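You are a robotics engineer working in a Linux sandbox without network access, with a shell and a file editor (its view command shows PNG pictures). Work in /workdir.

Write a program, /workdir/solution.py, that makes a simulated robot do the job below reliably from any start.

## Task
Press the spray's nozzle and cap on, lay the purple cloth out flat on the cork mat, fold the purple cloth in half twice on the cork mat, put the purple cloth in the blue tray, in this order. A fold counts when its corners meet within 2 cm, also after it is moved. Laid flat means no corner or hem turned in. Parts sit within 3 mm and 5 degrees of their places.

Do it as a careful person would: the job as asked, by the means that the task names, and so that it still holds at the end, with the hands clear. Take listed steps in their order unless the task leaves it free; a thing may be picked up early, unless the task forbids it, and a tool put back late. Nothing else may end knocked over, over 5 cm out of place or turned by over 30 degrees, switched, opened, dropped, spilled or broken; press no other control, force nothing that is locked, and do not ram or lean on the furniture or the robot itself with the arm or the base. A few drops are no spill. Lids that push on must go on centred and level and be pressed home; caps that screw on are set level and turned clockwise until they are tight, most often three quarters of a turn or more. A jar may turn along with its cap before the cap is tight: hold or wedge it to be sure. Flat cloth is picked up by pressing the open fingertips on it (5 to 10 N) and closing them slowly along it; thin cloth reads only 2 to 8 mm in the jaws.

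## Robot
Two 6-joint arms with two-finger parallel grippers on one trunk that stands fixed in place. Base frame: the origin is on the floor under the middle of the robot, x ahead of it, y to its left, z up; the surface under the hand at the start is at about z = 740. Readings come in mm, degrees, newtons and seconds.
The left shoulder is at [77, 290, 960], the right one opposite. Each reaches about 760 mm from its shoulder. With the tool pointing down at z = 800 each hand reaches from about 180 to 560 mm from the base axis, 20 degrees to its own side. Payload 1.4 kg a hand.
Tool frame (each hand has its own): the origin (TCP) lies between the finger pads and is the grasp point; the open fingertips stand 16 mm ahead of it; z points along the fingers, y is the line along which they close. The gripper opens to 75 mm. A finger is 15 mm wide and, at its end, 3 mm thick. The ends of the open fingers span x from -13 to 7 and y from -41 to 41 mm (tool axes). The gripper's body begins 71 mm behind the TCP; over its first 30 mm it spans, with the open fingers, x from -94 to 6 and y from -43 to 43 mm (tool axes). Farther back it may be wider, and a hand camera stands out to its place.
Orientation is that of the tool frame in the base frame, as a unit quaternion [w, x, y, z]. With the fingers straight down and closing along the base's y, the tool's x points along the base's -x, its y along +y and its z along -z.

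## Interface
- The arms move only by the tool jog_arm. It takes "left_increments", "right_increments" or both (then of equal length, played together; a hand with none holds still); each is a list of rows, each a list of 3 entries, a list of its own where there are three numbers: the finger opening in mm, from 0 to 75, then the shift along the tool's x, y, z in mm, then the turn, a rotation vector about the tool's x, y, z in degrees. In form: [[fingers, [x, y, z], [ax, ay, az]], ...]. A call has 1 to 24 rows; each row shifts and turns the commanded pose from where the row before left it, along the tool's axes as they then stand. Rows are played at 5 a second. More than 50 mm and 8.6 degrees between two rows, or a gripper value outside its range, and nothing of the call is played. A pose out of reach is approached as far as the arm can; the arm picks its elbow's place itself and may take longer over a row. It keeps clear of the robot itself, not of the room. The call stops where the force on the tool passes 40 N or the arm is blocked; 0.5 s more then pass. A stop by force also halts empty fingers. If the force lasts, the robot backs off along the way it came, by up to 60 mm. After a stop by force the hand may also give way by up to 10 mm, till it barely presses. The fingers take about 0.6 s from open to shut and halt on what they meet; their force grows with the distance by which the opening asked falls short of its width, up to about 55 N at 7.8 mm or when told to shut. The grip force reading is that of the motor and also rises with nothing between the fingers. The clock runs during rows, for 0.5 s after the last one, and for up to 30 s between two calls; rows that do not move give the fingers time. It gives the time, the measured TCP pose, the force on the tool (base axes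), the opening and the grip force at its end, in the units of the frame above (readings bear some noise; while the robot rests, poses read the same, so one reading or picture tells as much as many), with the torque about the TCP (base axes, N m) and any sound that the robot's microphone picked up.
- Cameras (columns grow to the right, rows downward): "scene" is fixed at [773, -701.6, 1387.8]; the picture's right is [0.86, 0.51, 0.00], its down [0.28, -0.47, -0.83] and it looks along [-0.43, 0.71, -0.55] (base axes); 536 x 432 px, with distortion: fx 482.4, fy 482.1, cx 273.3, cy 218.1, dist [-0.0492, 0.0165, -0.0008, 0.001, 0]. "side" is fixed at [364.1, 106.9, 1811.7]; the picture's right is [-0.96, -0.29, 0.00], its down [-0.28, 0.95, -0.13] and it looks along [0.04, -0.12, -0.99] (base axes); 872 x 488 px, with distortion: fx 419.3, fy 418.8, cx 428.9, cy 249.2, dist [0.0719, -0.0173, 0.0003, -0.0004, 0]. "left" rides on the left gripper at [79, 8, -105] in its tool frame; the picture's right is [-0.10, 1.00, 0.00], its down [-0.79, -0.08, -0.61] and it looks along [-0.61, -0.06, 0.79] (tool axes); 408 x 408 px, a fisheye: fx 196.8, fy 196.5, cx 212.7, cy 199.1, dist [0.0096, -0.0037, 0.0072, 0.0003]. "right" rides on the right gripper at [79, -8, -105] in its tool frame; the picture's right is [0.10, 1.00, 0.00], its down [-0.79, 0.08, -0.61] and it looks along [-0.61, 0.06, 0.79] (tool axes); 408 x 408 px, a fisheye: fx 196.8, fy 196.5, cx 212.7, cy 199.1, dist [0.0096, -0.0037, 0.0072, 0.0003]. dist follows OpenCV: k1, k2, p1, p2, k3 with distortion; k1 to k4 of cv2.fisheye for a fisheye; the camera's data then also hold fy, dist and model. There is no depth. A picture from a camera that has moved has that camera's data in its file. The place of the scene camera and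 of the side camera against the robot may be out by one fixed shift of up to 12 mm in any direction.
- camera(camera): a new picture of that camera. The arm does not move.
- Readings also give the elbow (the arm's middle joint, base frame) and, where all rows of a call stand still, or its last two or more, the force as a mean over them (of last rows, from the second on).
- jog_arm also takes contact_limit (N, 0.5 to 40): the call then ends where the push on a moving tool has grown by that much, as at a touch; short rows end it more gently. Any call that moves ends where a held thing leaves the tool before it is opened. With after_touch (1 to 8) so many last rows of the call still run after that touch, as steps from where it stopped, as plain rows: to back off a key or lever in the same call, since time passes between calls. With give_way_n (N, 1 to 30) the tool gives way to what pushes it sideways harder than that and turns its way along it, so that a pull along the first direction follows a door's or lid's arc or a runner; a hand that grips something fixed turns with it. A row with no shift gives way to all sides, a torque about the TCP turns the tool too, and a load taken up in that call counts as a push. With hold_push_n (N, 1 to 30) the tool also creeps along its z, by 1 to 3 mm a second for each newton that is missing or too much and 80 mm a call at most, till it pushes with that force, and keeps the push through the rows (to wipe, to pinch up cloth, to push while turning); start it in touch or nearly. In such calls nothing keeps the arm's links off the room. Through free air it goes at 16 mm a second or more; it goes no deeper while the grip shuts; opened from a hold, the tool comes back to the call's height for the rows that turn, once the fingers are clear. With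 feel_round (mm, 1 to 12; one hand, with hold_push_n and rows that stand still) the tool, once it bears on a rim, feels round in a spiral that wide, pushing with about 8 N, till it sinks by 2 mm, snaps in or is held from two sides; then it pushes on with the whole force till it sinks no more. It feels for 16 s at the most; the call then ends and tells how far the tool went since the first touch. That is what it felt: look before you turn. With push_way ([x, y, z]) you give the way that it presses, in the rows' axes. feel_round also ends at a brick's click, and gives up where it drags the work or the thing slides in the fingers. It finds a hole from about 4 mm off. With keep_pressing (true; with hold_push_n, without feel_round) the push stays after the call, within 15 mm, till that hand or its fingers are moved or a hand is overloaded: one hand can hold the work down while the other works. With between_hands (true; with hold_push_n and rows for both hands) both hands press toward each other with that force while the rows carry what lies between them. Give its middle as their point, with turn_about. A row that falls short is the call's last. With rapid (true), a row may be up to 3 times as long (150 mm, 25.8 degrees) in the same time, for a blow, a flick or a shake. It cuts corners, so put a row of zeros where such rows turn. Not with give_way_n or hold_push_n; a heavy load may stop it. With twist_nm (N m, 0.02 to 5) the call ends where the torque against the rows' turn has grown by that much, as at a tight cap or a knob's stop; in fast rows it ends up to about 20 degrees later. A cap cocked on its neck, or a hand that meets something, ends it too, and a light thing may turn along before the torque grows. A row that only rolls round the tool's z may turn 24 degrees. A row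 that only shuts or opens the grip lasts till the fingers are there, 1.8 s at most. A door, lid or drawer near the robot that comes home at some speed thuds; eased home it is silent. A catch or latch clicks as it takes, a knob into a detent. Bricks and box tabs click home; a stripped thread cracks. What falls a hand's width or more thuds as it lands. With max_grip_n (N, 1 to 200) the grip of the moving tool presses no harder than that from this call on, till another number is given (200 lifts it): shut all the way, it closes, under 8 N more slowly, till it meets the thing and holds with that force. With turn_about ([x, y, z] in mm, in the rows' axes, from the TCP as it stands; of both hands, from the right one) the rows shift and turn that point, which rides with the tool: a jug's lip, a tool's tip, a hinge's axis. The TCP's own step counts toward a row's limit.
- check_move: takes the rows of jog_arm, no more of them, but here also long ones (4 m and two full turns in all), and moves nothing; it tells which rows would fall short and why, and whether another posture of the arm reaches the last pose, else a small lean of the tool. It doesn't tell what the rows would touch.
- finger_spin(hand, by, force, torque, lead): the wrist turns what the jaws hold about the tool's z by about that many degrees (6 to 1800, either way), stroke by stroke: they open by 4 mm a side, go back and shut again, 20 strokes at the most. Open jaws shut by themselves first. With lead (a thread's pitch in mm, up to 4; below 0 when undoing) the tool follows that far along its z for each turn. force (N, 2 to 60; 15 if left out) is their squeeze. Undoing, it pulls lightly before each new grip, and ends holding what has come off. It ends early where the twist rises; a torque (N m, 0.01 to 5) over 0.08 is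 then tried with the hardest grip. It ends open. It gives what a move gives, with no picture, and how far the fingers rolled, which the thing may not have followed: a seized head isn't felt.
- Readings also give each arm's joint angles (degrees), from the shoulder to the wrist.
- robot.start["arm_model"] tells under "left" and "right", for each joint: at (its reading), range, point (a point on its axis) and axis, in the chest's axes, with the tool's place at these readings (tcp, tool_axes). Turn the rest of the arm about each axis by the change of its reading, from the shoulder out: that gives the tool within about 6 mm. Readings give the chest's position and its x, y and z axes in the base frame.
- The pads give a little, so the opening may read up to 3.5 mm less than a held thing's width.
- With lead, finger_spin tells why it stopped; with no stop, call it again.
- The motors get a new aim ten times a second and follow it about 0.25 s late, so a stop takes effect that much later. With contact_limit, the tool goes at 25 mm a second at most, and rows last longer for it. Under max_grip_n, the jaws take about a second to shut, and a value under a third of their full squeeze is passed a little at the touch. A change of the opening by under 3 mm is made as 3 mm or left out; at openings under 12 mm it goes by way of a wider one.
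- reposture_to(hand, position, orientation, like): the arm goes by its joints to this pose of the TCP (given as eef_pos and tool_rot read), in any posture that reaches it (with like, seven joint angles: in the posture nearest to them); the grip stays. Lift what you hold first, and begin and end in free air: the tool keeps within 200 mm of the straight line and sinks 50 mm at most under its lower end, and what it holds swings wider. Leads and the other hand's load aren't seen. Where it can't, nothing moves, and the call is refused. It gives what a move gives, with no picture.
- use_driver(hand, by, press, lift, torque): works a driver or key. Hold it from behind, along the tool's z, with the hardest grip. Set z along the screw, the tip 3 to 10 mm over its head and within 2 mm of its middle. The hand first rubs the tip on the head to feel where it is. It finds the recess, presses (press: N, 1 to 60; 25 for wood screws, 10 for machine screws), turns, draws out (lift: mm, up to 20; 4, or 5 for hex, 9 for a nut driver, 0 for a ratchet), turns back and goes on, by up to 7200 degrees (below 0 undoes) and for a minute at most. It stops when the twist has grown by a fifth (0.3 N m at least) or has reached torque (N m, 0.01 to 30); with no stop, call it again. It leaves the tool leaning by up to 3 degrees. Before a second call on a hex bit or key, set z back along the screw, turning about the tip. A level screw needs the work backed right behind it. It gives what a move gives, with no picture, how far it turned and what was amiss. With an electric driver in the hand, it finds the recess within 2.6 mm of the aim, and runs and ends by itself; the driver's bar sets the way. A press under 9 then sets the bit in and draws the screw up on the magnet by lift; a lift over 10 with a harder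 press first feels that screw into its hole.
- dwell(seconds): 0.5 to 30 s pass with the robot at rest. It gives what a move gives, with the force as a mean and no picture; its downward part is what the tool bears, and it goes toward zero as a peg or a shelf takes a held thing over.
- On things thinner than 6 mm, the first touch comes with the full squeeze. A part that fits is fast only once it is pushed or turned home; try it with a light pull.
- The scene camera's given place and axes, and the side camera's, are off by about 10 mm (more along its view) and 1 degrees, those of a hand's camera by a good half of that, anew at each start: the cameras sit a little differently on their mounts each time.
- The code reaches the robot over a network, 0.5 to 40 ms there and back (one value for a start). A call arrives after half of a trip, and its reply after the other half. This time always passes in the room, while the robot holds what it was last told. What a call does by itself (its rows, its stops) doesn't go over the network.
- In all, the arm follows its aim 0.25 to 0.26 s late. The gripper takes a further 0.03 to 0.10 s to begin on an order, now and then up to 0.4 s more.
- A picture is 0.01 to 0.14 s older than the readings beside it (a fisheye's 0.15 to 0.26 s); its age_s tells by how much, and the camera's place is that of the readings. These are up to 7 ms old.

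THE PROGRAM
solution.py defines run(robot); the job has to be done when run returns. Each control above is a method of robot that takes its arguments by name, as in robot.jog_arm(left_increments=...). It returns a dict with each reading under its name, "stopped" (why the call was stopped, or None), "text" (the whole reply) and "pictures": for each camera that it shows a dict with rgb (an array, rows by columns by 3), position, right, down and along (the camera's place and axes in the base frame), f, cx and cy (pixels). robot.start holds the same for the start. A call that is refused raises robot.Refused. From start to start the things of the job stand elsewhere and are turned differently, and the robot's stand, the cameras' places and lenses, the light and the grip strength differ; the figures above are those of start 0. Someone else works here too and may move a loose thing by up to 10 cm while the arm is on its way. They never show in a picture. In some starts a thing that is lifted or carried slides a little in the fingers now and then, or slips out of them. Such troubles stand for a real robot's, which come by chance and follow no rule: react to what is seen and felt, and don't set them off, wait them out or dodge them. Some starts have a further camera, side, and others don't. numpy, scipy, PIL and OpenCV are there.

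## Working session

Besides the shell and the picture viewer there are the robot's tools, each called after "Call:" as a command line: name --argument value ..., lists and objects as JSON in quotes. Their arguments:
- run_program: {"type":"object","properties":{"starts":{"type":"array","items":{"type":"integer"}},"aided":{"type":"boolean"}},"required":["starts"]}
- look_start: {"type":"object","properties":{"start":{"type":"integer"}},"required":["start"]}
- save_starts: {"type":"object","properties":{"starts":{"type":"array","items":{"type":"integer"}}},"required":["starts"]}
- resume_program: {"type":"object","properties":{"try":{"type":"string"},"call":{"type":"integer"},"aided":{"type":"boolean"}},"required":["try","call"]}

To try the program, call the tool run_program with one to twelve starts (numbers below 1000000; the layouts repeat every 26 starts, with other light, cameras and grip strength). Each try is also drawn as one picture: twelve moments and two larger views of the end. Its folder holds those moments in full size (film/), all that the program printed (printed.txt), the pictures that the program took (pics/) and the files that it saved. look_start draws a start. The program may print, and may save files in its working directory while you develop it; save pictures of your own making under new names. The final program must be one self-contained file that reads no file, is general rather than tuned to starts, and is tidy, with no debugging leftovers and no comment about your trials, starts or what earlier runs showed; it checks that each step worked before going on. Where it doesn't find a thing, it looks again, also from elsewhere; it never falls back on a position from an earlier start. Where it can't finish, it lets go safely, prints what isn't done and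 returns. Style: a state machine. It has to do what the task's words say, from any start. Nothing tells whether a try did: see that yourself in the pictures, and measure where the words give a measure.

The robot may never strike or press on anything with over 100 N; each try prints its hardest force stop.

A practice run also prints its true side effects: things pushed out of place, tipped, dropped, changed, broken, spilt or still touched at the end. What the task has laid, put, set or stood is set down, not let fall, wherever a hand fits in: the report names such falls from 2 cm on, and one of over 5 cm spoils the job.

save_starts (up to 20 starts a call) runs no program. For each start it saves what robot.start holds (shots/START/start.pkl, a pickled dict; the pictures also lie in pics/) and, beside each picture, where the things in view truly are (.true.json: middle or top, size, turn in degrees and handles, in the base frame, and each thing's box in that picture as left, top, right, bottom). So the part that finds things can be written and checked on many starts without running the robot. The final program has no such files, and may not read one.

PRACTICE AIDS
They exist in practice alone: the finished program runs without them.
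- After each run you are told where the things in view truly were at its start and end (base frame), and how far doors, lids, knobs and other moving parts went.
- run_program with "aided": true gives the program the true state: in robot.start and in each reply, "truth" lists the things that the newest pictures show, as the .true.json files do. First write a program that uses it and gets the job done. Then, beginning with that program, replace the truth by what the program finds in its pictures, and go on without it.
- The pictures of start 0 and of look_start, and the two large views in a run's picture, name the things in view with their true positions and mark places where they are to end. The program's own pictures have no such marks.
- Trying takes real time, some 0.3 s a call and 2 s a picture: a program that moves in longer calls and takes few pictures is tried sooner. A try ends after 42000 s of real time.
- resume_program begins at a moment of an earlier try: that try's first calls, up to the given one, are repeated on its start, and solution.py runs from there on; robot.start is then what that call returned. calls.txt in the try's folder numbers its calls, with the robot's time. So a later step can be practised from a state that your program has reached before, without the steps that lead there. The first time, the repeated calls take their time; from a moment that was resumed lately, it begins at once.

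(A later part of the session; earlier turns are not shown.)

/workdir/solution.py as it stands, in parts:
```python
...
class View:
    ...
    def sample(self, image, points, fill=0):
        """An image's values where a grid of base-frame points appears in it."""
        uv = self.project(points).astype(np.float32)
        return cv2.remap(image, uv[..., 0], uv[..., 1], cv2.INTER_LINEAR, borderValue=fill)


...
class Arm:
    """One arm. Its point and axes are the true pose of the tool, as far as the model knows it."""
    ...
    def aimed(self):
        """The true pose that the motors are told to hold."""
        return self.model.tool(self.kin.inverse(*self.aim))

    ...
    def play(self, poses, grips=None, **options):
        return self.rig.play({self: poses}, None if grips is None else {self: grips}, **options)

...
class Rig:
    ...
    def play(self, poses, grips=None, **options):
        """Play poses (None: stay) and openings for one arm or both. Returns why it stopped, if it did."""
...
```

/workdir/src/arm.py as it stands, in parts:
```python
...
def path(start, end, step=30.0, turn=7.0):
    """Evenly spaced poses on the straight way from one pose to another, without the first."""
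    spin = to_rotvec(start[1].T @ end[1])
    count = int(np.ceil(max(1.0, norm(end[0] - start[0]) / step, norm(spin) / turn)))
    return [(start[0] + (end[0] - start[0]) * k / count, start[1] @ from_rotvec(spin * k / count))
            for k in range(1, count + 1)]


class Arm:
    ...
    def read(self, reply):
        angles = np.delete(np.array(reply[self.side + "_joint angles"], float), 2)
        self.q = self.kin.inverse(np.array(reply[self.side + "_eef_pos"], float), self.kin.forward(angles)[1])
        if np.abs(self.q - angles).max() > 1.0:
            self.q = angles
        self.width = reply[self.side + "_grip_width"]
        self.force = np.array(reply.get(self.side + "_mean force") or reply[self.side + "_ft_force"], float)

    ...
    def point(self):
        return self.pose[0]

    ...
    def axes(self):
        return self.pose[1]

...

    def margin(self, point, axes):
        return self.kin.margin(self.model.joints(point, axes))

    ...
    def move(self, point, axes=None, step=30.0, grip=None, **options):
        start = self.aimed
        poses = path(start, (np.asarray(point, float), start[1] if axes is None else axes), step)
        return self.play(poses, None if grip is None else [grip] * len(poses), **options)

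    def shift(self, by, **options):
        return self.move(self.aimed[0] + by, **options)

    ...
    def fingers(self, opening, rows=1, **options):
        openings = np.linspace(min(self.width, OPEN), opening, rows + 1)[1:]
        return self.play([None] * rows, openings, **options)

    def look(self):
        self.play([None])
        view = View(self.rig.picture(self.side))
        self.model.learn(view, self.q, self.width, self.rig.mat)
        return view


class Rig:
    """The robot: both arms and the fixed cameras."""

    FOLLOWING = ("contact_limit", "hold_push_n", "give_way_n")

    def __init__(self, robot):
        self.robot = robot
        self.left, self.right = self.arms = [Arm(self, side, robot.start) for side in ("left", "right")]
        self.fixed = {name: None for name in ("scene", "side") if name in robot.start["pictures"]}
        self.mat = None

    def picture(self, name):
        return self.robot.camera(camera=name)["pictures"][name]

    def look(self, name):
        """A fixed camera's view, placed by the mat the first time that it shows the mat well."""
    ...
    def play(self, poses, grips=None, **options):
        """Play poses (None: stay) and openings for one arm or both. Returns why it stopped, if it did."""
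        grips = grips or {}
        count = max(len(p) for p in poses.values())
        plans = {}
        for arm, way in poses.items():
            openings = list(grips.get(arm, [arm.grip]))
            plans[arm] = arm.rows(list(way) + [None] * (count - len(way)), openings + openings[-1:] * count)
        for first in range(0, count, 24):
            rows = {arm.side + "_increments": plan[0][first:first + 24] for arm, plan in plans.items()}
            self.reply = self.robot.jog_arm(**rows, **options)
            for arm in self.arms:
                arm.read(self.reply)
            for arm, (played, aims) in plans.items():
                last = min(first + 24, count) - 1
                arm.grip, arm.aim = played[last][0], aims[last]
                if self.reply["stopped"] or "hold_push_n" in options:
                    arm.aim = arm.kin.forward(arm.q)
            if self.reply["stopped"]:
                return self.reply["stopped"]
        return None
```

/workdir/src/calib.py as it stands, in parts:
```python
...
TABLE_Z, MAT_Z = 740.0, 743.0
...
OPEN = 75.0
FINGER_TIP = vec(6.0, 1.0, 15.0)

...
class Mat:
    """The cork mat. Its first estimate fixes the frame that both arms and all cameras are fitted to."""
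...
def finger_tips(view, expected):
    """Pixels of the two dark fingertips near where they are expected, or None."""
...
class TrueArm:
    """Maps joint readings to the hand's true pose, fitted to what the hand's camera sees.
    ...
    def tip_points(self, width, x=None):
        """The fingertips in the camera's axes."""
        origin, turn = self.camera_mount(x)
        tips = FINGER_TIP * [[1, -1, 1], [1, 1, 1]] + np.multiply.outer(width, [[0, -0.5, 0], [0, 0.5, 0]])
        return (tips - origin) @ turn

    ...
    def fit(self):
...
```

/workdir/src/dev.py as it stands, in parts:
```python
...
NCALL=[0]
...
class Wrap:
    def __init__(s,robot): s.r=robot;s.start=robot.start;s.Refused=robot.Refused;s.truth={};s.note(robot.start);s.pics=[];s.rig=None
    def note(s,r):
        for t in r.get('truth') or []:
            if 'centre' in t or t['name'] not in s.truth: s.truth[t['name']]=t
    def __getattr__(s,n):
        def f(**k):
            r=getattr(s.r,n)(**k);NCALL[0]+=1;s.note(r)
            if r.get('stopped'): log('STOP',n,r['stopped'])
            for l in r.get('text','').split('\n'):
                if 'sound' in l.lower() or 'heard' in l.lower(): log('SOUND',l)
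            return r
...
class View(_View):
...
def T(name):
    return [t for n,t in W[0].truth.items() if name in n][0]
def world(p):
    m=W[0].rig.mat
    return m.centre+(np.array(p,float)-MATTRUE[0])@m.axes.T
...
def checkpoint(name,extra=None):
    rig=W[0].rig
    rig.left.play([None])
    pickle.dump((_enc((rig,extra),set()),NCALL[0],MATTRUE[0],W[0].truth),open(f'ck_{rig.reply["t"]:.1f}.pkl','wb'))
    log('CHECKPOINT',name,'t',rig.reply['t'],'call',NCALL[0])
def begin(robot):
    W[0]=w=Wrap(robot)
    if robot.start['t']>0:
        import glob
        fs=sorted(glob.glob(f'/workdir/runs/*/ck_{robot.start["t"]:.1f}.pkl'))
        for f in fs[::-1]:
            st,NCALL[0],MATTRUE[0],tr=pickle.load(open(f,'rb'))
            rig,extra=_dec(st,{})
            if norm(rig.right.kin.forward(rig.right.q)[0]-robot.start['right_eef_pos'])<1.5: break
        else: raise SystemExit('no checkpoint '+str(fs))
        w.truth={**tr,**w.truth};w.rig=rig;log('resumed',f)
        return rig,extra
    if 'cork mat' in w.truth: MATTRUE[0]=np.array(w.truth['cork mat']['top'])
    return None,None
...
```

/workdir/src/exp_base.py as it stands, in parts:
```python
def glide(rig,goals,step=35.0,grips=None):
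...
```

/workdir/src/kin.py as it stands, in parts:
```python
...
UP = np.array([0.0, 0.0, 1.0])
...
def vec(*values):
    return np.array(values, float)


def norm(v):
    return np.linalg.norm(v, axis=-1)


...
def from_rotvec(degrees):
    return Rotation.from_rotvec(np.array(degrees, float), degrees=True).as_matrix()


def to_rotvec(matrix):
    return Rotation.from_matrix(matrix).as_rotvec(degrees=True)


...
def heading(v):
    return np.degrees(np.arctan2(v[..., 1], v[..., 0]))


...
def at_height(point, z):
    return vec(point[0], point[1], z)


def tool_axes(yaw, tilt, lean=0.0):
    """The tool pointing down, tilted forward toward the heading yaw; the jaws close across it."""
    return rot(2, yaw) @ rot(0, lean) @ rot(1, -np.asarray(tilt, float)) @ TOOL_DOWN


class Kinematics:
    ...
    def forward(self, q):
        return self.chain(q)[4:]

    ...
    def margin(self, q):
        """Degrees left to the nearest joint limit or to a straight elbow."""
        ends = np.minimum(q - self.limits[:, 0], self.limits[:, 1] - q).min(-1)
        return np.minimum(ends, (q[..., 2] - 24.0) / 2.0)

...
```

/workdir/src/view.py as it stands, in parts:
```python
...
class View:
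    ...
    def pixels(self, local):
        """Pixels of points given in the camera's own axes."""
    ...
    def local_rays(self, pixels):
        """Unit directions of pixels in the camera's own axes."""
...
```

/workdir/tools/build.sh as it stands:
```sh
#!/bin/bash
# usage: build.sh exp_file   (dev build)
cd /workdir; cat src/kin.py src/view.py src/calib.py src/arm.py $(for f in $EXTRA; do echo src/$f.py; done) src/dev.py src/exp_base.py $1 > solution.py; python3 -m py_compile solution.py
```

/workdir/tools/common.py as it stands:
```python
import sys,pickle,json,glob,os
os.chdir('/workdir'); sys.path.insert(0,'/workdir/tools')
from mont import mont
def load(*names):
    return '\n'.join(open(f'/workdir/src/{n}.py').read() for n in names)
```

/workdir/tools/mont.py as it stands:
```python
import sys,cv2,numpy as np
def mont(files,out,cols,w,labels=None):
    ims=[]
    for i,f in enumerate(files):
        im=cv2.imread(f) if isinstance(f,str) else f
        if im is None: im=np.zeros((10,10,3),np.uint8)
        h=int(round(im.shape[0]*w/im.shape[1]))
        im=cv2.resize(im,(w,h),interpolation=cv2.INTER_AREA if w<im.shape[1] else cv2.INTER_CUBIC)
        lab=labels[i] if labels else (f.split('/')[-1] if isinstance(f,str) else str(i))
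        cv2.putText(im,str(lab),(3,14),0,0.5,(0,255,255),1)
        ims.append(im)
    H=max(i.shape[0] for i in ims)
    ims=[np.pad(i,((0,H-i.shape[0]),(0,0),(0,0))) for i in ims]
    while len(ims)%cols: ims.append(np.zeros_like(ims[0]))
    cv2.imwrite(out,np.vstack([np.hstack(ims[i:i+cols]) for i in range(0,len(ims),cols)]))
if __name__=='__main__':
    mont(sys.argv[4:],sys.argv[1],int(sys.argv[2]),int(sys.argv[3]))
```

```bash
cd /workdir; cat runs/006*/dev.txt | cut -c1-220; ls runs/006_start0; tail -3 runs/006_start0/calls.txt
```

```text
[21] left 7 5 [  0.1  -0.   -1.    1.2  -0.    3.8   0.    0.1   0.6   0.9  -0.   -1.   -0.2   3.5  12.8  -4.2  -0.2   0.1  -0.6   2.6   2.2 -12.9]
[43] right 7 4 [ 0.2  0.3 -0.8 -1.3 -0.5 -1.7  0.1  0.1  0.6  0.9 -0.2 -1.1  0.4 -3.1  1.9 -0.1 -0.2 -0.1 -0.5  1.1 -3.8  1. ]
[47] CHECKPOINT cal t 53.2 call 47
[55] STOP jog_arm stopped in row 19 (left hand): the force on the tool changed by as much as was asked; the commanded pose now lies on the row's line, as far along as the tool got
[55] left 0 touch z 18.29 F [-0.5 -0.2 -0.7] [-2.1  1.5  1.7] [ 0.2 -0.6 -0.3]
[57]   seen [-0.4 -0.2  0.5]
[66] STOP jog_arm stopped in row 16 (left hand): the force on the tool changed by as much as was asked; the commanded pose now lies on the row's line, as far along as the tool got
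[66] left 25 touch z 20.15 F [ 0.7 -0.6 -0.9] [-1.3  1.1  0.1] [-0.1 -0.3  0.2]
[68]   seen [-0.1  0.6 -0.2]
[77] STOP jog_arm stopped in row 16 (left hand): the force on the tool changed by as much as was asked; the commanded pose now lies on the row's line, as far along as the tool got
[77] left 45 touch z 17.79 F [-0.6  0.4 -0.6] [-3.9  2.7  7.2] [-0.2  0.1 -0.1]
[79]   seen [-0.2  0.6 -0.6]
[89] STOP jog_arm stopped in row 18 (right hand): the force on the tool changed by as much as was asked; the commanded pose now lies on the row's line, as far along as the tool got
[89] right 0 touch z 18.16 F [ 1.7  0.7 -0.2] [-0.2  0.8  2.7] [-0.2  0.1 -0.1]
[91]   seen [-0.4  0.3  0.3]
[100] STOP jog_arm stopped in row 16 (right hand): the force on the tool changed by as much as was asked; the commanded pose now lies on the row's line, as far along as the tool got
[100] right 25 touch z 19.47 F [-0.1 -0.4  0.3] [-1.9 -0.9  1.4] [0.3 0.3 0.3]
[102]   seen [-0.1 -0.6 -0.3]
[111] STOP jog_arm stopped in row 16 (right hand): the force on the tool changed by as much as was asked; the commanded pose now lies on the row's line, as far along as the tool got
[111] right 45 touch z 16.97 F [ 0.2  0.  -0.1] [-3.7 -2.4  7.6] [-0.1 -0.1 -0.1]
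[113]   seen [ 0.1  0.2 -0.1]
[122] CHECKPOINT over cloth t 140.3 call 122
[21] left 7 6 [ 0.4 -0.2 -0.6  0.8  2.   0.1  0.1  0.1  0.8  0.9  0.1 -1.2 -0.8  3.2 10.3 -2.1 -0.4  0.2 -0.2 -1.6  6.6  1.5]
[43] right 7 2 [ 0.   0.2 -0.   1.7  1.2 -2.8  0.1  0.1  0.5  0.8 -0.2 -1.4  0.   5.4 10.1 -2.3 -0.1 -0.1 -0.8 -6.5  6.5 -8.7]
[47] CHECKPOINT cal t 53.4 call 47
[55] STOP jog_arm stopped in row 11 (left hand): the force on the tool changed by as much as was asked; the commanded pose now lies on the row's line, as far along as the tool got
[55] left 0 touch z 18.93 F [ 0.8 -0.7 -0.7] [-1.5  1.1  0.6] [ 0.   0.6 -0.2]
[57]   seen [ 0.3 -0.2  0.2]
[61] STOP jog_arm stopped in row 2 (left hand): the arm was blocked; the commanded pose is now the measured one
[66] left 25 touch z 75.65 F [-1.6  0.8 -0.8] [ 1.7 -2.   1.9] [0.5 4.1 0.1]
[68]   seen [ 0.3 -0.6  0.6]
[71] STOP jog_arm stopped in row 3 (left hand): the arm was blocked; the commanded pose is now the measured one
[77] left 45 touch z 120.6 F [-1.8  1.1 -1.2] [ 1.7 -1.2  2.4] [ 0.8 14.   0.2]
[79]   seen [ 0.1 -0.7 -0.1]
[89] STOP jog_arm stopped in row 20 (right hand): the force on the tool changed by as much as was asked; the commanded pose now lies on the row's line, as far along as the tool got
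[89] right 0 touch z 17.0 F [ 2.8  1.  -0.7] [-0.1  0.8  2.2] [-0.1 -0.6 -0.3]
[91]   seen [-0.1 -0.7  1.1]
[100] STOP jog_arm stopped in row 18 (right hand): the force on the tool changed by as much as was asked; the commanded pose now lies on the row's line, as far along as the tool got
[100] right 25 touch z 19.16 F [ 2.3  0.2 -0.6] [-2.  -0.8  0.4] [-0.  -0.5 -0.2]
[102]   seen [-0.1 -0.1 -0.1]
[111] STOP jog_arm stopped in row 16 (right hand): the force on the tool changed by as much as was asked; the commanded pose now lies on the row's line, as far along as the tool got
[111] right 45 touch z 17.16 F [-0.9 -0.1  0.2] [-3.9 -2.9  8. ] [-0.1  0.3 -0. ]
[113]   seen [ 0.2 -0.8 -0.5]
[122] CHECKPOINT over cloth t 131.8 call 122
calls.txt
ck_140.3.pkl
ck_53.2.pkl
dev.txt
film
film.png
pics
printed.txt
shots.pkl
solution.py
120 139.5 s jog_arm
121 139.5 s camera
122 140.3 s jog_arm
```

```bash
cd /workdir; cat > tools/shots.py <<'E'
from common import *
exec(load('kin','view','calib'))
np.set_printoptions(precision=1,suppress=True,linewidth=200)
def shots(run):
    d=pickle.load(open(glob.glob(f'runs/{run}')[0]+'/shots.pkl','rb'));out=[]
    for s in d['shots']:
        v=View(s['pic']);v.__dict__.update(s);v.bgr=np.ascontiguousarray(s['pic']['rgb'][...,::-1]);out.append(v)
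    mat=None
    if d['mat']: mat=Mat(d['mat'][0],0);mat.axes=d['mat'][1]
    return out,mat
E
cat > /tmp/t.py <<'E'
import sys; sys.path.insert(0,'/workdir/tools')
from shots import *
S,mat=shots('006_start1')
for v in S:
    if 50<v.n<82: print(v.n,v.arms['left'][0][0],v.arms['left'][2])
ims=[v.bgr for v in S[-2:]]
S,mat=shots('006_start0'); ims+=[v.bgr for v in S[-2:]]
mont(ims,'view/a.png',2,700)
exec(load('dev0'))
for run in sorted(glob.glob('runs/005*')):
  log=pickle.load(open(run+'/log.pkl','rb'))
  for side in('left','right'):
    sep={40:[],75:[]}
    for r in log:
        if r['cam']!=side or r['w']<30: continue
        v=View(r['pic']);T=TrueArm(None,(r['R'].T@(v.origin-r['p']),r['R'].T@v.axes))
        t=finger_tips(v,v.pixels(T.tip_points(r['w'])))
        if t is not None:
            a=v.local_rays(t);sep[40 if r['w']<50 else 75].append([2*np.tan(np.arccos(a[0]@a[1])/2),r['w']])
    if sep[40]:
        (a,wa),(b,wb)=np.median(sep[40],0),np.median(sep[75],0);D=(wb-wa)/(b-a);print(side,len(sep[40]),round(D,1),round((b*D-wb)/2,2))
E
python3 /tmp/t.py
```

```text
54 [471.   46.7 776.8] [31.6 80.2 21.3 78.9 87.2  1. ]
57 [470.5  46.5 761.9] [31.6 80.2 24.6 75.6 87.2  1.1]
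65 [545.6  12.9 823.2] [30.3 83.9  2.8 72.  87.2  1.1]
68 [547.   10.5 819.2] [30.4 84.8  1.9 71.6 87.2  1.1]
76 [574.8   0.7 862.1] [29.8 80.3  3.4 65.9 87.4  1.2]
79 [578.4  -1.7 863.6] [29.8 81.3  1.3 65.7 87.4  1.2]
left 7 141.3 1.67
right 8 145.0 1.6
left 7 144.4 1.94
right 7 149.3 1.67
left 6 148.4 1.75
right 5 144.3 1.66
left 4 145.7 1.73
right 7 142.4 1.75
```

View /workdir/view/a.png

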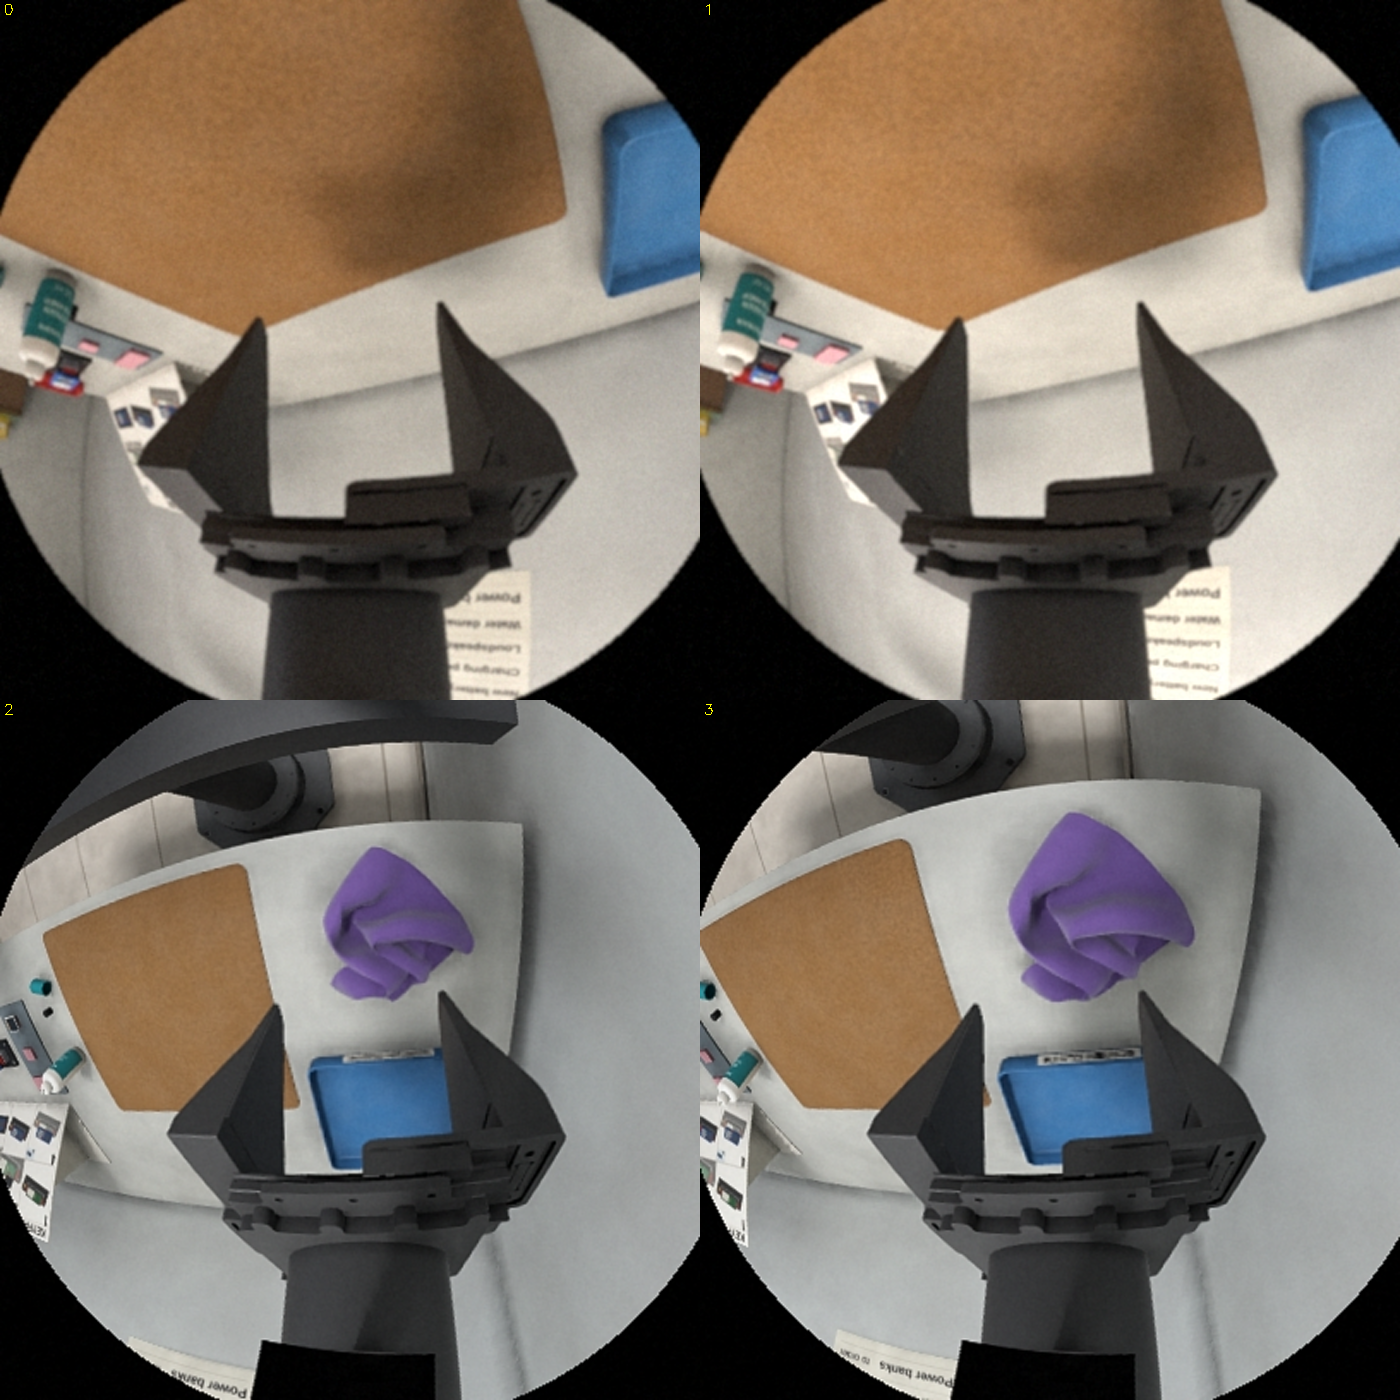

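```bash
cd /workdir; sed -i 's/FINGER_TIP = vec(6.0, 1.0, 15.0)/FINGER_TIP = vec(4.7, 1.7, 15.2)/' src/calib.py; sed -i 's/(q\[..., 2\] - 24.0) \/ 2.0/(q[..., 2] - 26.0) \/ 2.0/' src/kin.py
cat >> src/exp_base.py <<'E'
def tips(axes):
    """Height of the TCP over the lowest fingertip corner."""
    return max(-(axes@vec(x,0,16))[2] for x in (7,-8))
def tip_pose(xy,z,axes):
    """TCP for the fingertips' leading corner at xy,z"""
    return at_height(xy,z)-axes@vec(4,0,16)+vec(0,0,0)
def cl():
    t=T('cloth'); log('   cloth',t['lies_open'],'top',t['top_z'],[world(c).round().astype(int).tolist() for c in t['own_corners']])
def snap(rig,*cams):
    for c in cams: rig.look(c) if c in rig.fixed else getattr(rig,c).look()
    cl()
def pinch(rig,arm,xy,axes,opening=40,push=6,z=MAT_Z,rows=6,above=50):
    p=tip_pose(xy,z,axes)
    glide(rig,{arm:(p+vec(0,0,above+40),axes)},grips={arm:[opening]})
    arm.move(p+vec(0,0,above),axes); arm.move(p+vec(0,0,12),axes,step=15)
    arm.shift(vec(0,0,-22),step=3,contact_limit=4)
    z0=arm.point[2]-tips(arm.axes)
    arm.fingers(0,rows,hold_push_n=push,push_way=(arm.axes.T@-UP).tolist())
    log('pinch',arm.side,'z',z0,arm.point[2]-tips(arm.axes),'w',arm.width,'F',arm.force)
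E
cat > /tmp/e.py <<'E'
def experiment(w,rig,extra):
    L,R=rig.arms
    for a in rig.arms: a.model.fit()
    c=world(T('cloth')['own_corners'][1])
    t0=time.time()
    pinch(rig,L,c+vec(0,12,0),tool_axes(-20,10),opening=45,z=TABLE_Z)
    L.shift(vec(0,0,40),step=10); snap(rig,'left','scene'); log(L.width,time.time()-t0)
    L.move(vec(440,200,1000),tool_axes(-20,30)); snap(rig,'scene')
    L.move(vec(440,50,1150),tool_axes(-30,50)); snap(rig,'scene','left'); log(L.width,L.force,time.time()-t0)
    glide(rig,{R:(vec(350,-200,900),tool_axes(60,50))}); snap(rig,'right')
    checkpoint('hang')
E
tools/build.sh /tmp/e.py
```

```text
(no output)
```

Call:
resume_program --try "runs/006_start0" --call 122 --aided true

```text
start 0: the program ran to its end; ended at 160 s after 19 calls; force stops 0; side effects: none; picture: runs/007_start0/film.png
truly, at the start (base frame, mm): screen spray bottle middle [486.0, -245.0, 797.0], turned -74.0 degrees; black spray nozzle middle [389.0, -268.0, 748.0], turned 77.0 degrees; teal spray cap middle [341.0, -250.0, 753.0], turned 71.0 degrees; purple cloth middle [371.0, 322.0, 759.0], its own corners [[451.0, 321.0, 743.0], [423.0, 248.0, 741.0], [302.0, 335.0, 741.0], [381.0, 419.0, 741.0]], 24% lying open; cork mat top [438.0, -20.0, 743.0], turned -90.0 degrees; blue tray top [633.0, 310.0, 744.0], turned -90.0 degrees; new display middle [391.0, -406.0, 755.0], turned -90.0 degrees; cracked display middle [458.0, -557.0, 775.0], turned -90.0 degrees; blue keypad cover middle [458.0, -583.0, 777.0], turned -90.0 degrees; small parts board middle [463.0, -406.0, 746.0], turned -90.0 degrees; red scrap tray middle [463.0, -751.0, 752.0], turned -90.0 degrees
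truly, at the end (base frame, mm): screen spray bottle middle [486.0, -245.0, 797.0], turned -74.0 degrees; black spray nozzle middle [389.0, -268.0, 748.0], turned 77.0 degrees; teal spray cap middle [341.0, -250.0, 753.0], turned 71.0 degrees; purple cloth middle [371.0, 322.0, 759.0], its own corners [[451.0, 321.0, 743.0], [423.0, 248.0, 741.0], [302.0, 335.0, 741.0], [381.0, 419.0, 741.0]], 24% lying open; cork mat top [438.0, -20.0, 743.0], turned -90.0 degrees; blue tray top [633.0, 310.0, 744.0], turned -90.0 degrees; new display middle [391.0, -406.0, 755.0], turned -90.0 degrees; small parts board middle [463.0, -406.0, 746.0], turned -90.0 degrees; cracked display middle [458.0, -557.0, 775.0], turned -90.0 degrees; blue keypad cover middle [458.0, -583.0, 777.0], turned -90.0 degrees
```

```bash
cd /workdir; cat > tools/last.py <<'E'
# usage: last.py run cols width [sel]  : prints dev.txt and makes a montage of the pictures
from common import *
import numpy as np
run=sorted(glob.glob('runs/'+sys.argv[1]+'*'))[-1]
t=open(run+'/dev.txt').read()
for a,b in (("; the commanded pose now lies on the row's line, as far along as the tool got",''),("the force on the tool changed by as much as was asked","touch"),("jog_arm stopped in ","")): t=t.replace(a,b)
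if not os.environ.get('Q'): print(t)
if len(sys.argv)>2:
    S=pickle.load(open(run+'/shots.pkl','rb'))['shots']
    if len(sys.argv)>4: S=eval(sys.argv[4])
    mont([np.ascontiguousarray(s['pic']['rgb'][...,::-1]) for s in S],'view/a.png',int(sys.argv[2]),int(sys.argv[3]),[f"{s['n']} {s['tag']}" for s in S])
E
python3 tools/last.py 007 3 540
```

```text
[122] resumed /workdir/runs/006_start0/ck_140.3.pkl
[127] pinch left z 799.52 792.98 w 0.0 F [0.  0.1 0.8]
[131]    cloth 0.24 top 801.0 [[455, 328, 743], [427, 255, 741], [305, 342, 741], [384, 426, 741]]
[131] 0.0 7.21
[133]    cloth 0.24 top 801.0 [[455, 328, 743], [427, 255, 741], [305, 342, 741], [384, 426, 741]]
[137]    cloth 0.24 top 801.0 [[455, 328, 743], [427, 255, 741], [305, 342, 741], [384, 426, 741]]
[137] 0.0 [-1.   1.4 -1.8] 12.46
[140]    cloth 0.24 top 801.0 [[455, 328, 743], [427, 255, 741], [305, 342, 741], [384, 426, 741]]
[141] CHECKPOINT hang t 159.5 call 141
```

View /workdir/view/a.png

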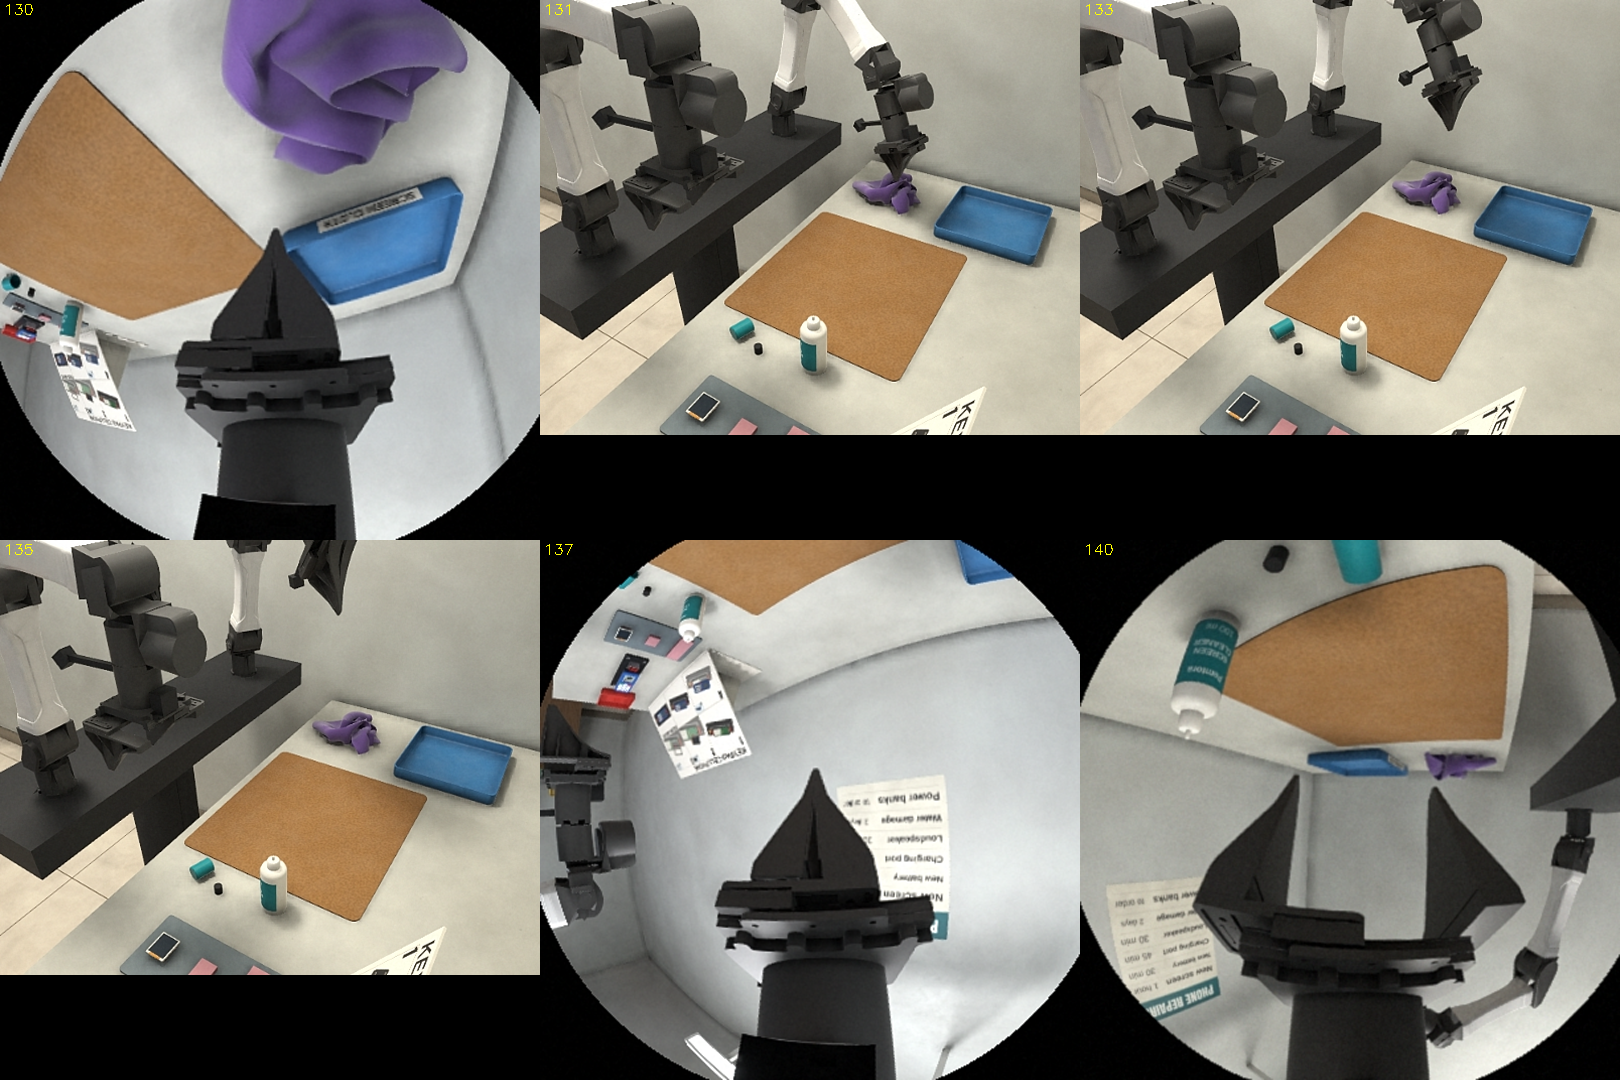

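```bash
cd /workdir; cat > /tmp/t.py <<'E'
import sys; sys.path.insert(0,'/workdir/tools')
from shots import *
S,mat=shots('007_start0')
for v in S: print(v.n,v.arms['left'][0][0],v.arms['left'][2])
S,mat=shots('006_start0')
for v in S[-3:]: print(v.n,v.arms['left'][0][0],v.arms['left'][2])
E
python3 /tmp/t.py; tail -22 runs/007_start0/calls.txt | head -9
```

```text
130 [409.7 252.9 848.9] [ 11.   13.6 121.1  22.2  90.6 -13.7]
131 [409.5 252.9 848.9] [ 11.   13.6 121.1  22.2  90.6 -13.7]
133 [444.5 201.6 999.6] [15.9  8.4 94.  45.7 88.6 -8.5]
135 [ 439.1   47.9 1152.2] [35.7 13.3 61.9 53.  93.3 -0.7]
137 [ 438.9   48.9 1151. ] [35.7 13.4 61.8 53.4 93.6 -0.6]
140 [ 439.4   48.8 1151.4] [35.7 13.6 61.4 53.6 93.6 -0.6]
113 [ 291.9  300.1 1017.8] [ 2.5  0.8 95.6 83.  90.  -1.8]
118 [344.9 304.6 998.3] [ 1.3 18.6 80.7 87.3 90.  -2.6]
121 [348.3 305.1 928.1] [  1.2  11.7 103.7  62.1  90.2  -2.7]
120 139.5 s jog_arm
121 139.5 s camera
122 140.3 s jog_arm
123 141.8 s jog_arm
124 142.8 s jog_arm
125 143.9 s jog_arm
126 146.1 s jog_arm
127 147.8 s jog_arm
128 149.2 s jog_arm
```

```bash
cd /workdir; python3 - <<'E'
s=open('src/arm.py').read()
s=s.replace('''                if self.reply["stopped"] or "hold_push_n" in options:
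                    arm.aim = arm.kin.forward(arm.q)
''','''                arm.resync(bool(self.reply["stopped"]) or "hold_push_n" in options)
''')
s=s.replace('''    def margin(self, point, axes):
        return self.kin''','''    def resync(self, lost):
        """Keep the notion of the commanded pose near the measured one: stops and limits change it."""
        point, axes = self.kin.forward(self.q)
        miss, turn = point - self.aim[0], to_rotvec(self.aim[1].T @ axes)
        share = 1.0 if lost or norm(miss) > 20.0 or norm(turn) > 6.0 else 0.15
        self.aim = self.aim[0] + share * miss, self.aim[1] @ from_rotvec(share * turn)

    def margin(self, point, axes):
        return self.kin''')
s=s.replace('''    FOLLOWING = ("contact_limit", "hold_push_n", "give_way_n")

''','')
open('src/arm.py','w').write(s)
s=open('src/dev.py').read()
s=s.replace('''                if 'sound' in l.lower() or 'heard' in l.lower(): log('SOUND',l)''','''                if l and not l.startswith(('t:','left_','right_','chest','left joints','right joints','stopped in row')) and n!='camera': log('TEXT',l[:300])''')
s=s.replace("    def note(s,r):","    def note(s,r):")
s=s.replace("w.truth={**tr,**w.truth};w.rig=rig;log('resumed',f)","w.truth={**tr,**w.truth};w.rig=rig;[a.resync(False) for a in rig.arms];rig.reply=robot.start")
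open('src/dev.py','w').write(s)
s=open('src/exp_base.py').read()
s=s.replace("        n=1\n","        n=1\n        if arm.kin.margin(q1)<0: log('LIMIT',arm.side,q1)\n")
open('src/exp_base.py','w').write(s)
E
tools/build.sh /tmp/e.py
```

```text
(no output)
```

Call:
resume_program --try "runs/006_start0" --call 122 --aided true

```text
start 0: the program ran to its end; ended at 165 s after 19 calls; force stops 0; side effects: cl cloth is still touched; picture: runs/008_start0/film.png
truly, at the start (base frame, mm): screen spray bottle middle [486.0, -245.0, 797.0], turned -74.0 degrees; black spray nozzle middle [389.0, -268.0, 748.0], turned 77.0 degrees; teal spray cap middle [341.0, -250.0, 753.0], turned 71.0 degrees; purple cloth middle [371.0, 322.0, 759.0], its own corners [[451.0, 321.0, 743.0], [423.0, 248.0, 741.0], [302.0, 335.0, 741.0], [381.0, 419.0, 741.0]], 24% lying open; cork mat top [438.0, -20.0, 743.0], turned -90.0 degrees; blue tray top [633.0, 310.0, 744.0], turned -90.0 degrees; new display middle [391.0, -406.0, 755.0], turned -90.0 degrees; cracked display middle [458.0, -557.0, 775.0], turned -90.0 degrees; blue keypad cover middle [458.0, -583.0, 777.0], turned -90.0 degrees; small parts board middle [463.0, -406.0, 746.0], turned -90.0 degrees; red scrap tray middle [463.0, -751.0, 752.0], turned -90.0 degrees
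truly, at the end (base frame, mm): screen spray bottle middle [486.0, -245.0, 797.0], turned -74.0 degrees; black spray nozzle middle [389.0, -268.0, 748.0], turned 77.0 degrees; teal spray cap middle [341.0, -250.0, 753.0], turned 71.0 degrees; purple cloth middle [423.0, 62.0, 991.0], its own corners [[416.0, 25.0, 918.0], [445.0, 35.0, 1138.0], [427.0, 43.0, 907.0], [407.0, 123.0, 814.0]], 16% lying open; cork mat top [438.0, -20.0, 743.0], turned -90.0 degrees; blue tray top [633.0, 310.0, 744.0], turned -90.0 degrees; new display middle [391.0, -406.0, 755.0], turned -90.0 degrees; small parts board middle [463.0, -406.0, 746.0], turned -90.0 degrees; cracked display middle [458.0, -557.0, 775.0], turned -90.0 degrees; blue keypad cover middle [458.0, -583.0, 777.0], turned -90.0 degrees
```

```bash
cd /workdir; python3 tools/last.py 008 3 540
```

```text
[126] STOP row 7 (left hand): touch
[127] pinch left z 740.0 739.31 w 2.7 F [-0.8 -0.3  6.7]
[131]    cloth 0.25 top 823.0 [[456, 327, 741], [433, 265, 776], [305, 342, 741], [384, 426, 741]]
[131] 2.7 34.28
[133]    cloth 0.19 top 1013.0 [[454, 150, 777], [450, 195, 981], [432, 180, 765], [355, 359, 741]]
[137]    cloth 0.16 top 1160.0 [[418, 13, 921], [449, 42, 1138], [433, 44, 907], [403, 135, 816]]
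[137] 2.7 [-1.   1.4 -2. ] 51.61
[140]    cloth 0.16 top 1160.0 [[420, 31, 919], [449, 42, 1138], [429, 48, 907], [411, 126, 813]]
[141] CHECKPOINT hang t 165.4 call 141
```

View /workdir/view/a.png

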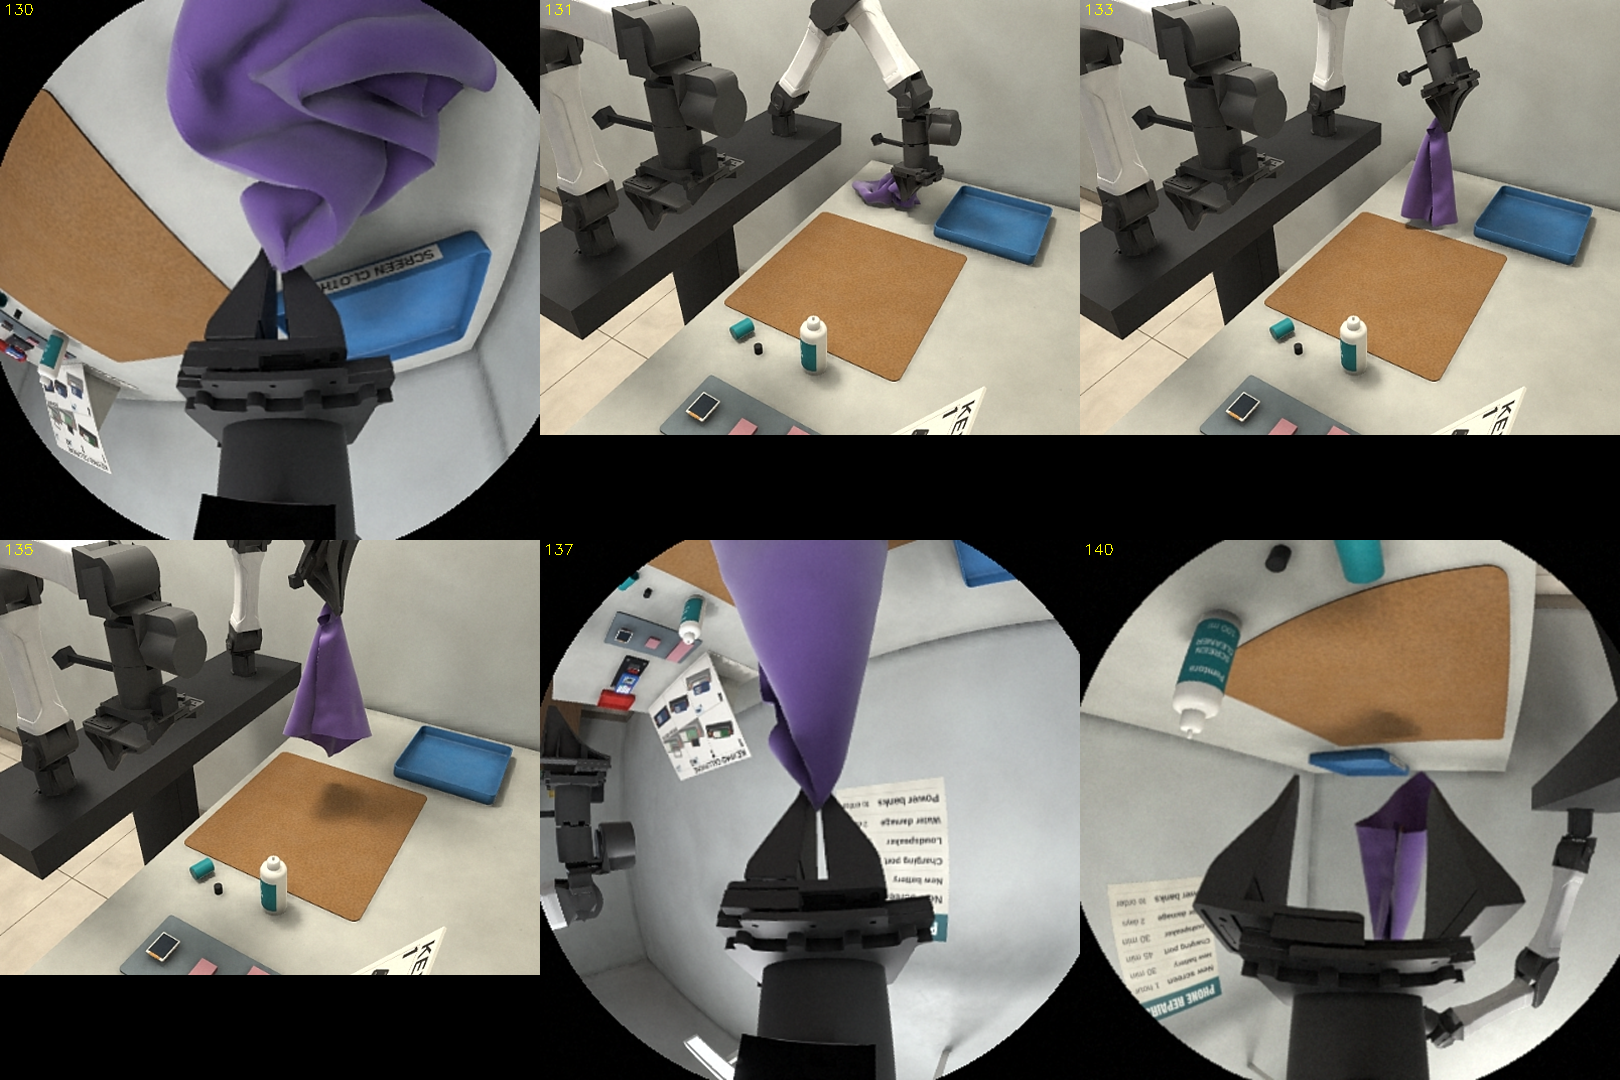

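```bash
cd /workdir
cat > src/clothsee.py <<'E'

# ---------------------------------------------------------------- seeing the cloth

def purple(image):
    """How purple each pixel is, from 0 to 1."""
    red, green, blue = np.moveaxis(image, -1, 0)
    return np.clip((np.minimum(red, blue) - green) / (red + green + blue + 0.08) / 0.07, 0.0, 1.0)


class TopMap:
    """A plan of the bench at 1 mm a cell; rows run along x and columns along y."""

    def __init__(self, low, high):
        self.low = np.asarray(low, float)[:2]
        x, y = np.meshgrid(np.arange(low[0], high[0]), np.arange(low[1], high[1]), indexing="ij")
        self.xy = np.stack([x, y], -1)

    def of(self, view, image, z):
        return view.sample(image, np.dstack([self.xy, np.full(self.xy.shape[:2], z)]))


def cloth_map(views, plan, z=MAT_Z + 2.0):
    """Cells that some view shows purple and none shows as bare bench, mat or tray."""
    cloth, bare = [], []
    for view in views:
        score = purple(view.image)
        bright = view.image.max(-1) > 0.5
        cloth.append(plan.of(view, score, z))
        bare.append(plan.of(view, (1.0 - score) * bright.astype(np.float32), z))
    return (np.max(cloth, axis=0) > 0.5) & (np.max(bare, axis=0) < 0.5)

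E
cat >> src/exp_base.py <<'E'
def survey(rig):
    c=rig.mat.centre
    goals={a:(vec(c[0]-110,c[1]+a.kin.sign*170,1010),tool_axes(-a.kin.sign*25,10)) for a in rig.arms}
    glide(rig,goals,grips={a:[75] for a in rig.arms})
    views=[a.look() for a in rig.arms]
    plan=TopMap(c-[260,300,0],c+[260,400,0])
    m=cloth_map(views,plan)
    ims=[np.clip(plan.of(v,v.image,745)[...,::-1]*190,0,255).astype(np.uint8) for v in views]
    cs=cv2.findContours(m.astype(np.uint8),cv2.RETR_EXTERNAL,cv2.CHAIN_APPROX_NONE)[0]
    im=ims[0].copy(); cv2.drawContours(im,cs,-1,(0,255,255),1)
    for i,p in enumerate(T('cloth')['own_corners']):
        u=(world(p)[:2]-plan.low)[::-1]; cv2.circle(im,tuple(np.int32(u)),3,(0,0,255),-1);cv2.putText(im,str(i),tuple(np.int32(u)+5),0,.5,(0,0,255),1)
    cv2.imwrite(f'top_{NCALL[0]:04d}.png',np.ascontiguousarray(im[::-1,::-1])); cl(); log('area',m.sum()/62500)
    return m,plan
def fit_axes(arm,p,yaw,tilt=15,need=4):
    for t in list(range(tilt,90,3))+list(range(tilt,-40,-3)):
        A=tool_axes(yaw,t)
        if arm.margin(np.asarray(p,float)-A@vec(4,0,16),A)>need: return A
    log('UNREACHABLE',arm.side,p,yaw); return tool_axes(yaw,45)
def radial(arm,p): return heading(np.asarray(p,float)-arm.kin.base)
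def carry(rig,ways,step=25.0,yaws=None,tilt=20,**kw):
    """ways: arm -> list of fingertip points; orientation follows."""
    n=len(next(iter(ways.values())));poses={a:[] for a in ways};last={a:a.aimed for a in ways}
    for i in range(n):
        goal={}
        for a,w in ways.items():
            A=fit_axes(a,w[i],radial(a,w[i]) if yaws is None else yaws[a],tilt);goal[a]=(np.asarray(w[i],float)-A@vec(4,0,16),A)
        k=max(len(path(last[a],goal[a],step)) for a in ways)
        for a in ways:
            sp=to_rotvec(last[a][1].T@goal[a][1]);poses[a]+=[(last[a][0]+(goal[a][0]-last[a][0])*j/k,last[a][1]@from_rotvec(sp*j/k)) for j in range(1,k+1)];last[a]=goal[a]
    return rig.play(poses,**kw)
def release(rig,arms,opening=30,up=60):
    rig.play({a:[None]*3 for a in arms},{a:[opening/3,opening*2/3,opening] for a in arms})
    rig.play({a:path(a.aimed,(a.aimed[0]+vec(0,0,up),a.aimed[1]),15) for a in arms})
E
cat > /tmp/e.py <<'E'
def experiment(w,rig,extra):
    L,R=rig.arms; c=rig.mat.centre; t0=time.time()
    glide(rig,{R:(vec(290,-300,1020),tool_axes(0,0))})
    carry(rig,{L:[c+vec(0,-170,370)]}); L.play([None]*5)
    carry(rig,{L:[c+vec(0,-130,300),c+vec(0,0,170),c+vec(0,150,30),c+vec(0,180,10)]},step=20)
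    release(rig,[L]); survey(rig); snap(rig,'scene'); log(time.time()-t0)
    checkpoint('kite')
E
EXTRA=clothsee tools/build.sh /tmp/e.py; cat > tools/tops.py <<'E'
from common import *
run=sorted(glob.glob('runs/'+sys.argv[1]+'*'))[-1]
fs=sorted(glob.glob(run+'/top_*.png'))
mont(fs,'view/t.png',min(len(fs),int(sys.argv[2]) if len(sys.argv)>2 else 3),int(sys.argv[3]) if len(sys.argv)>3 else 600)
E
```

```text
(no output)
```

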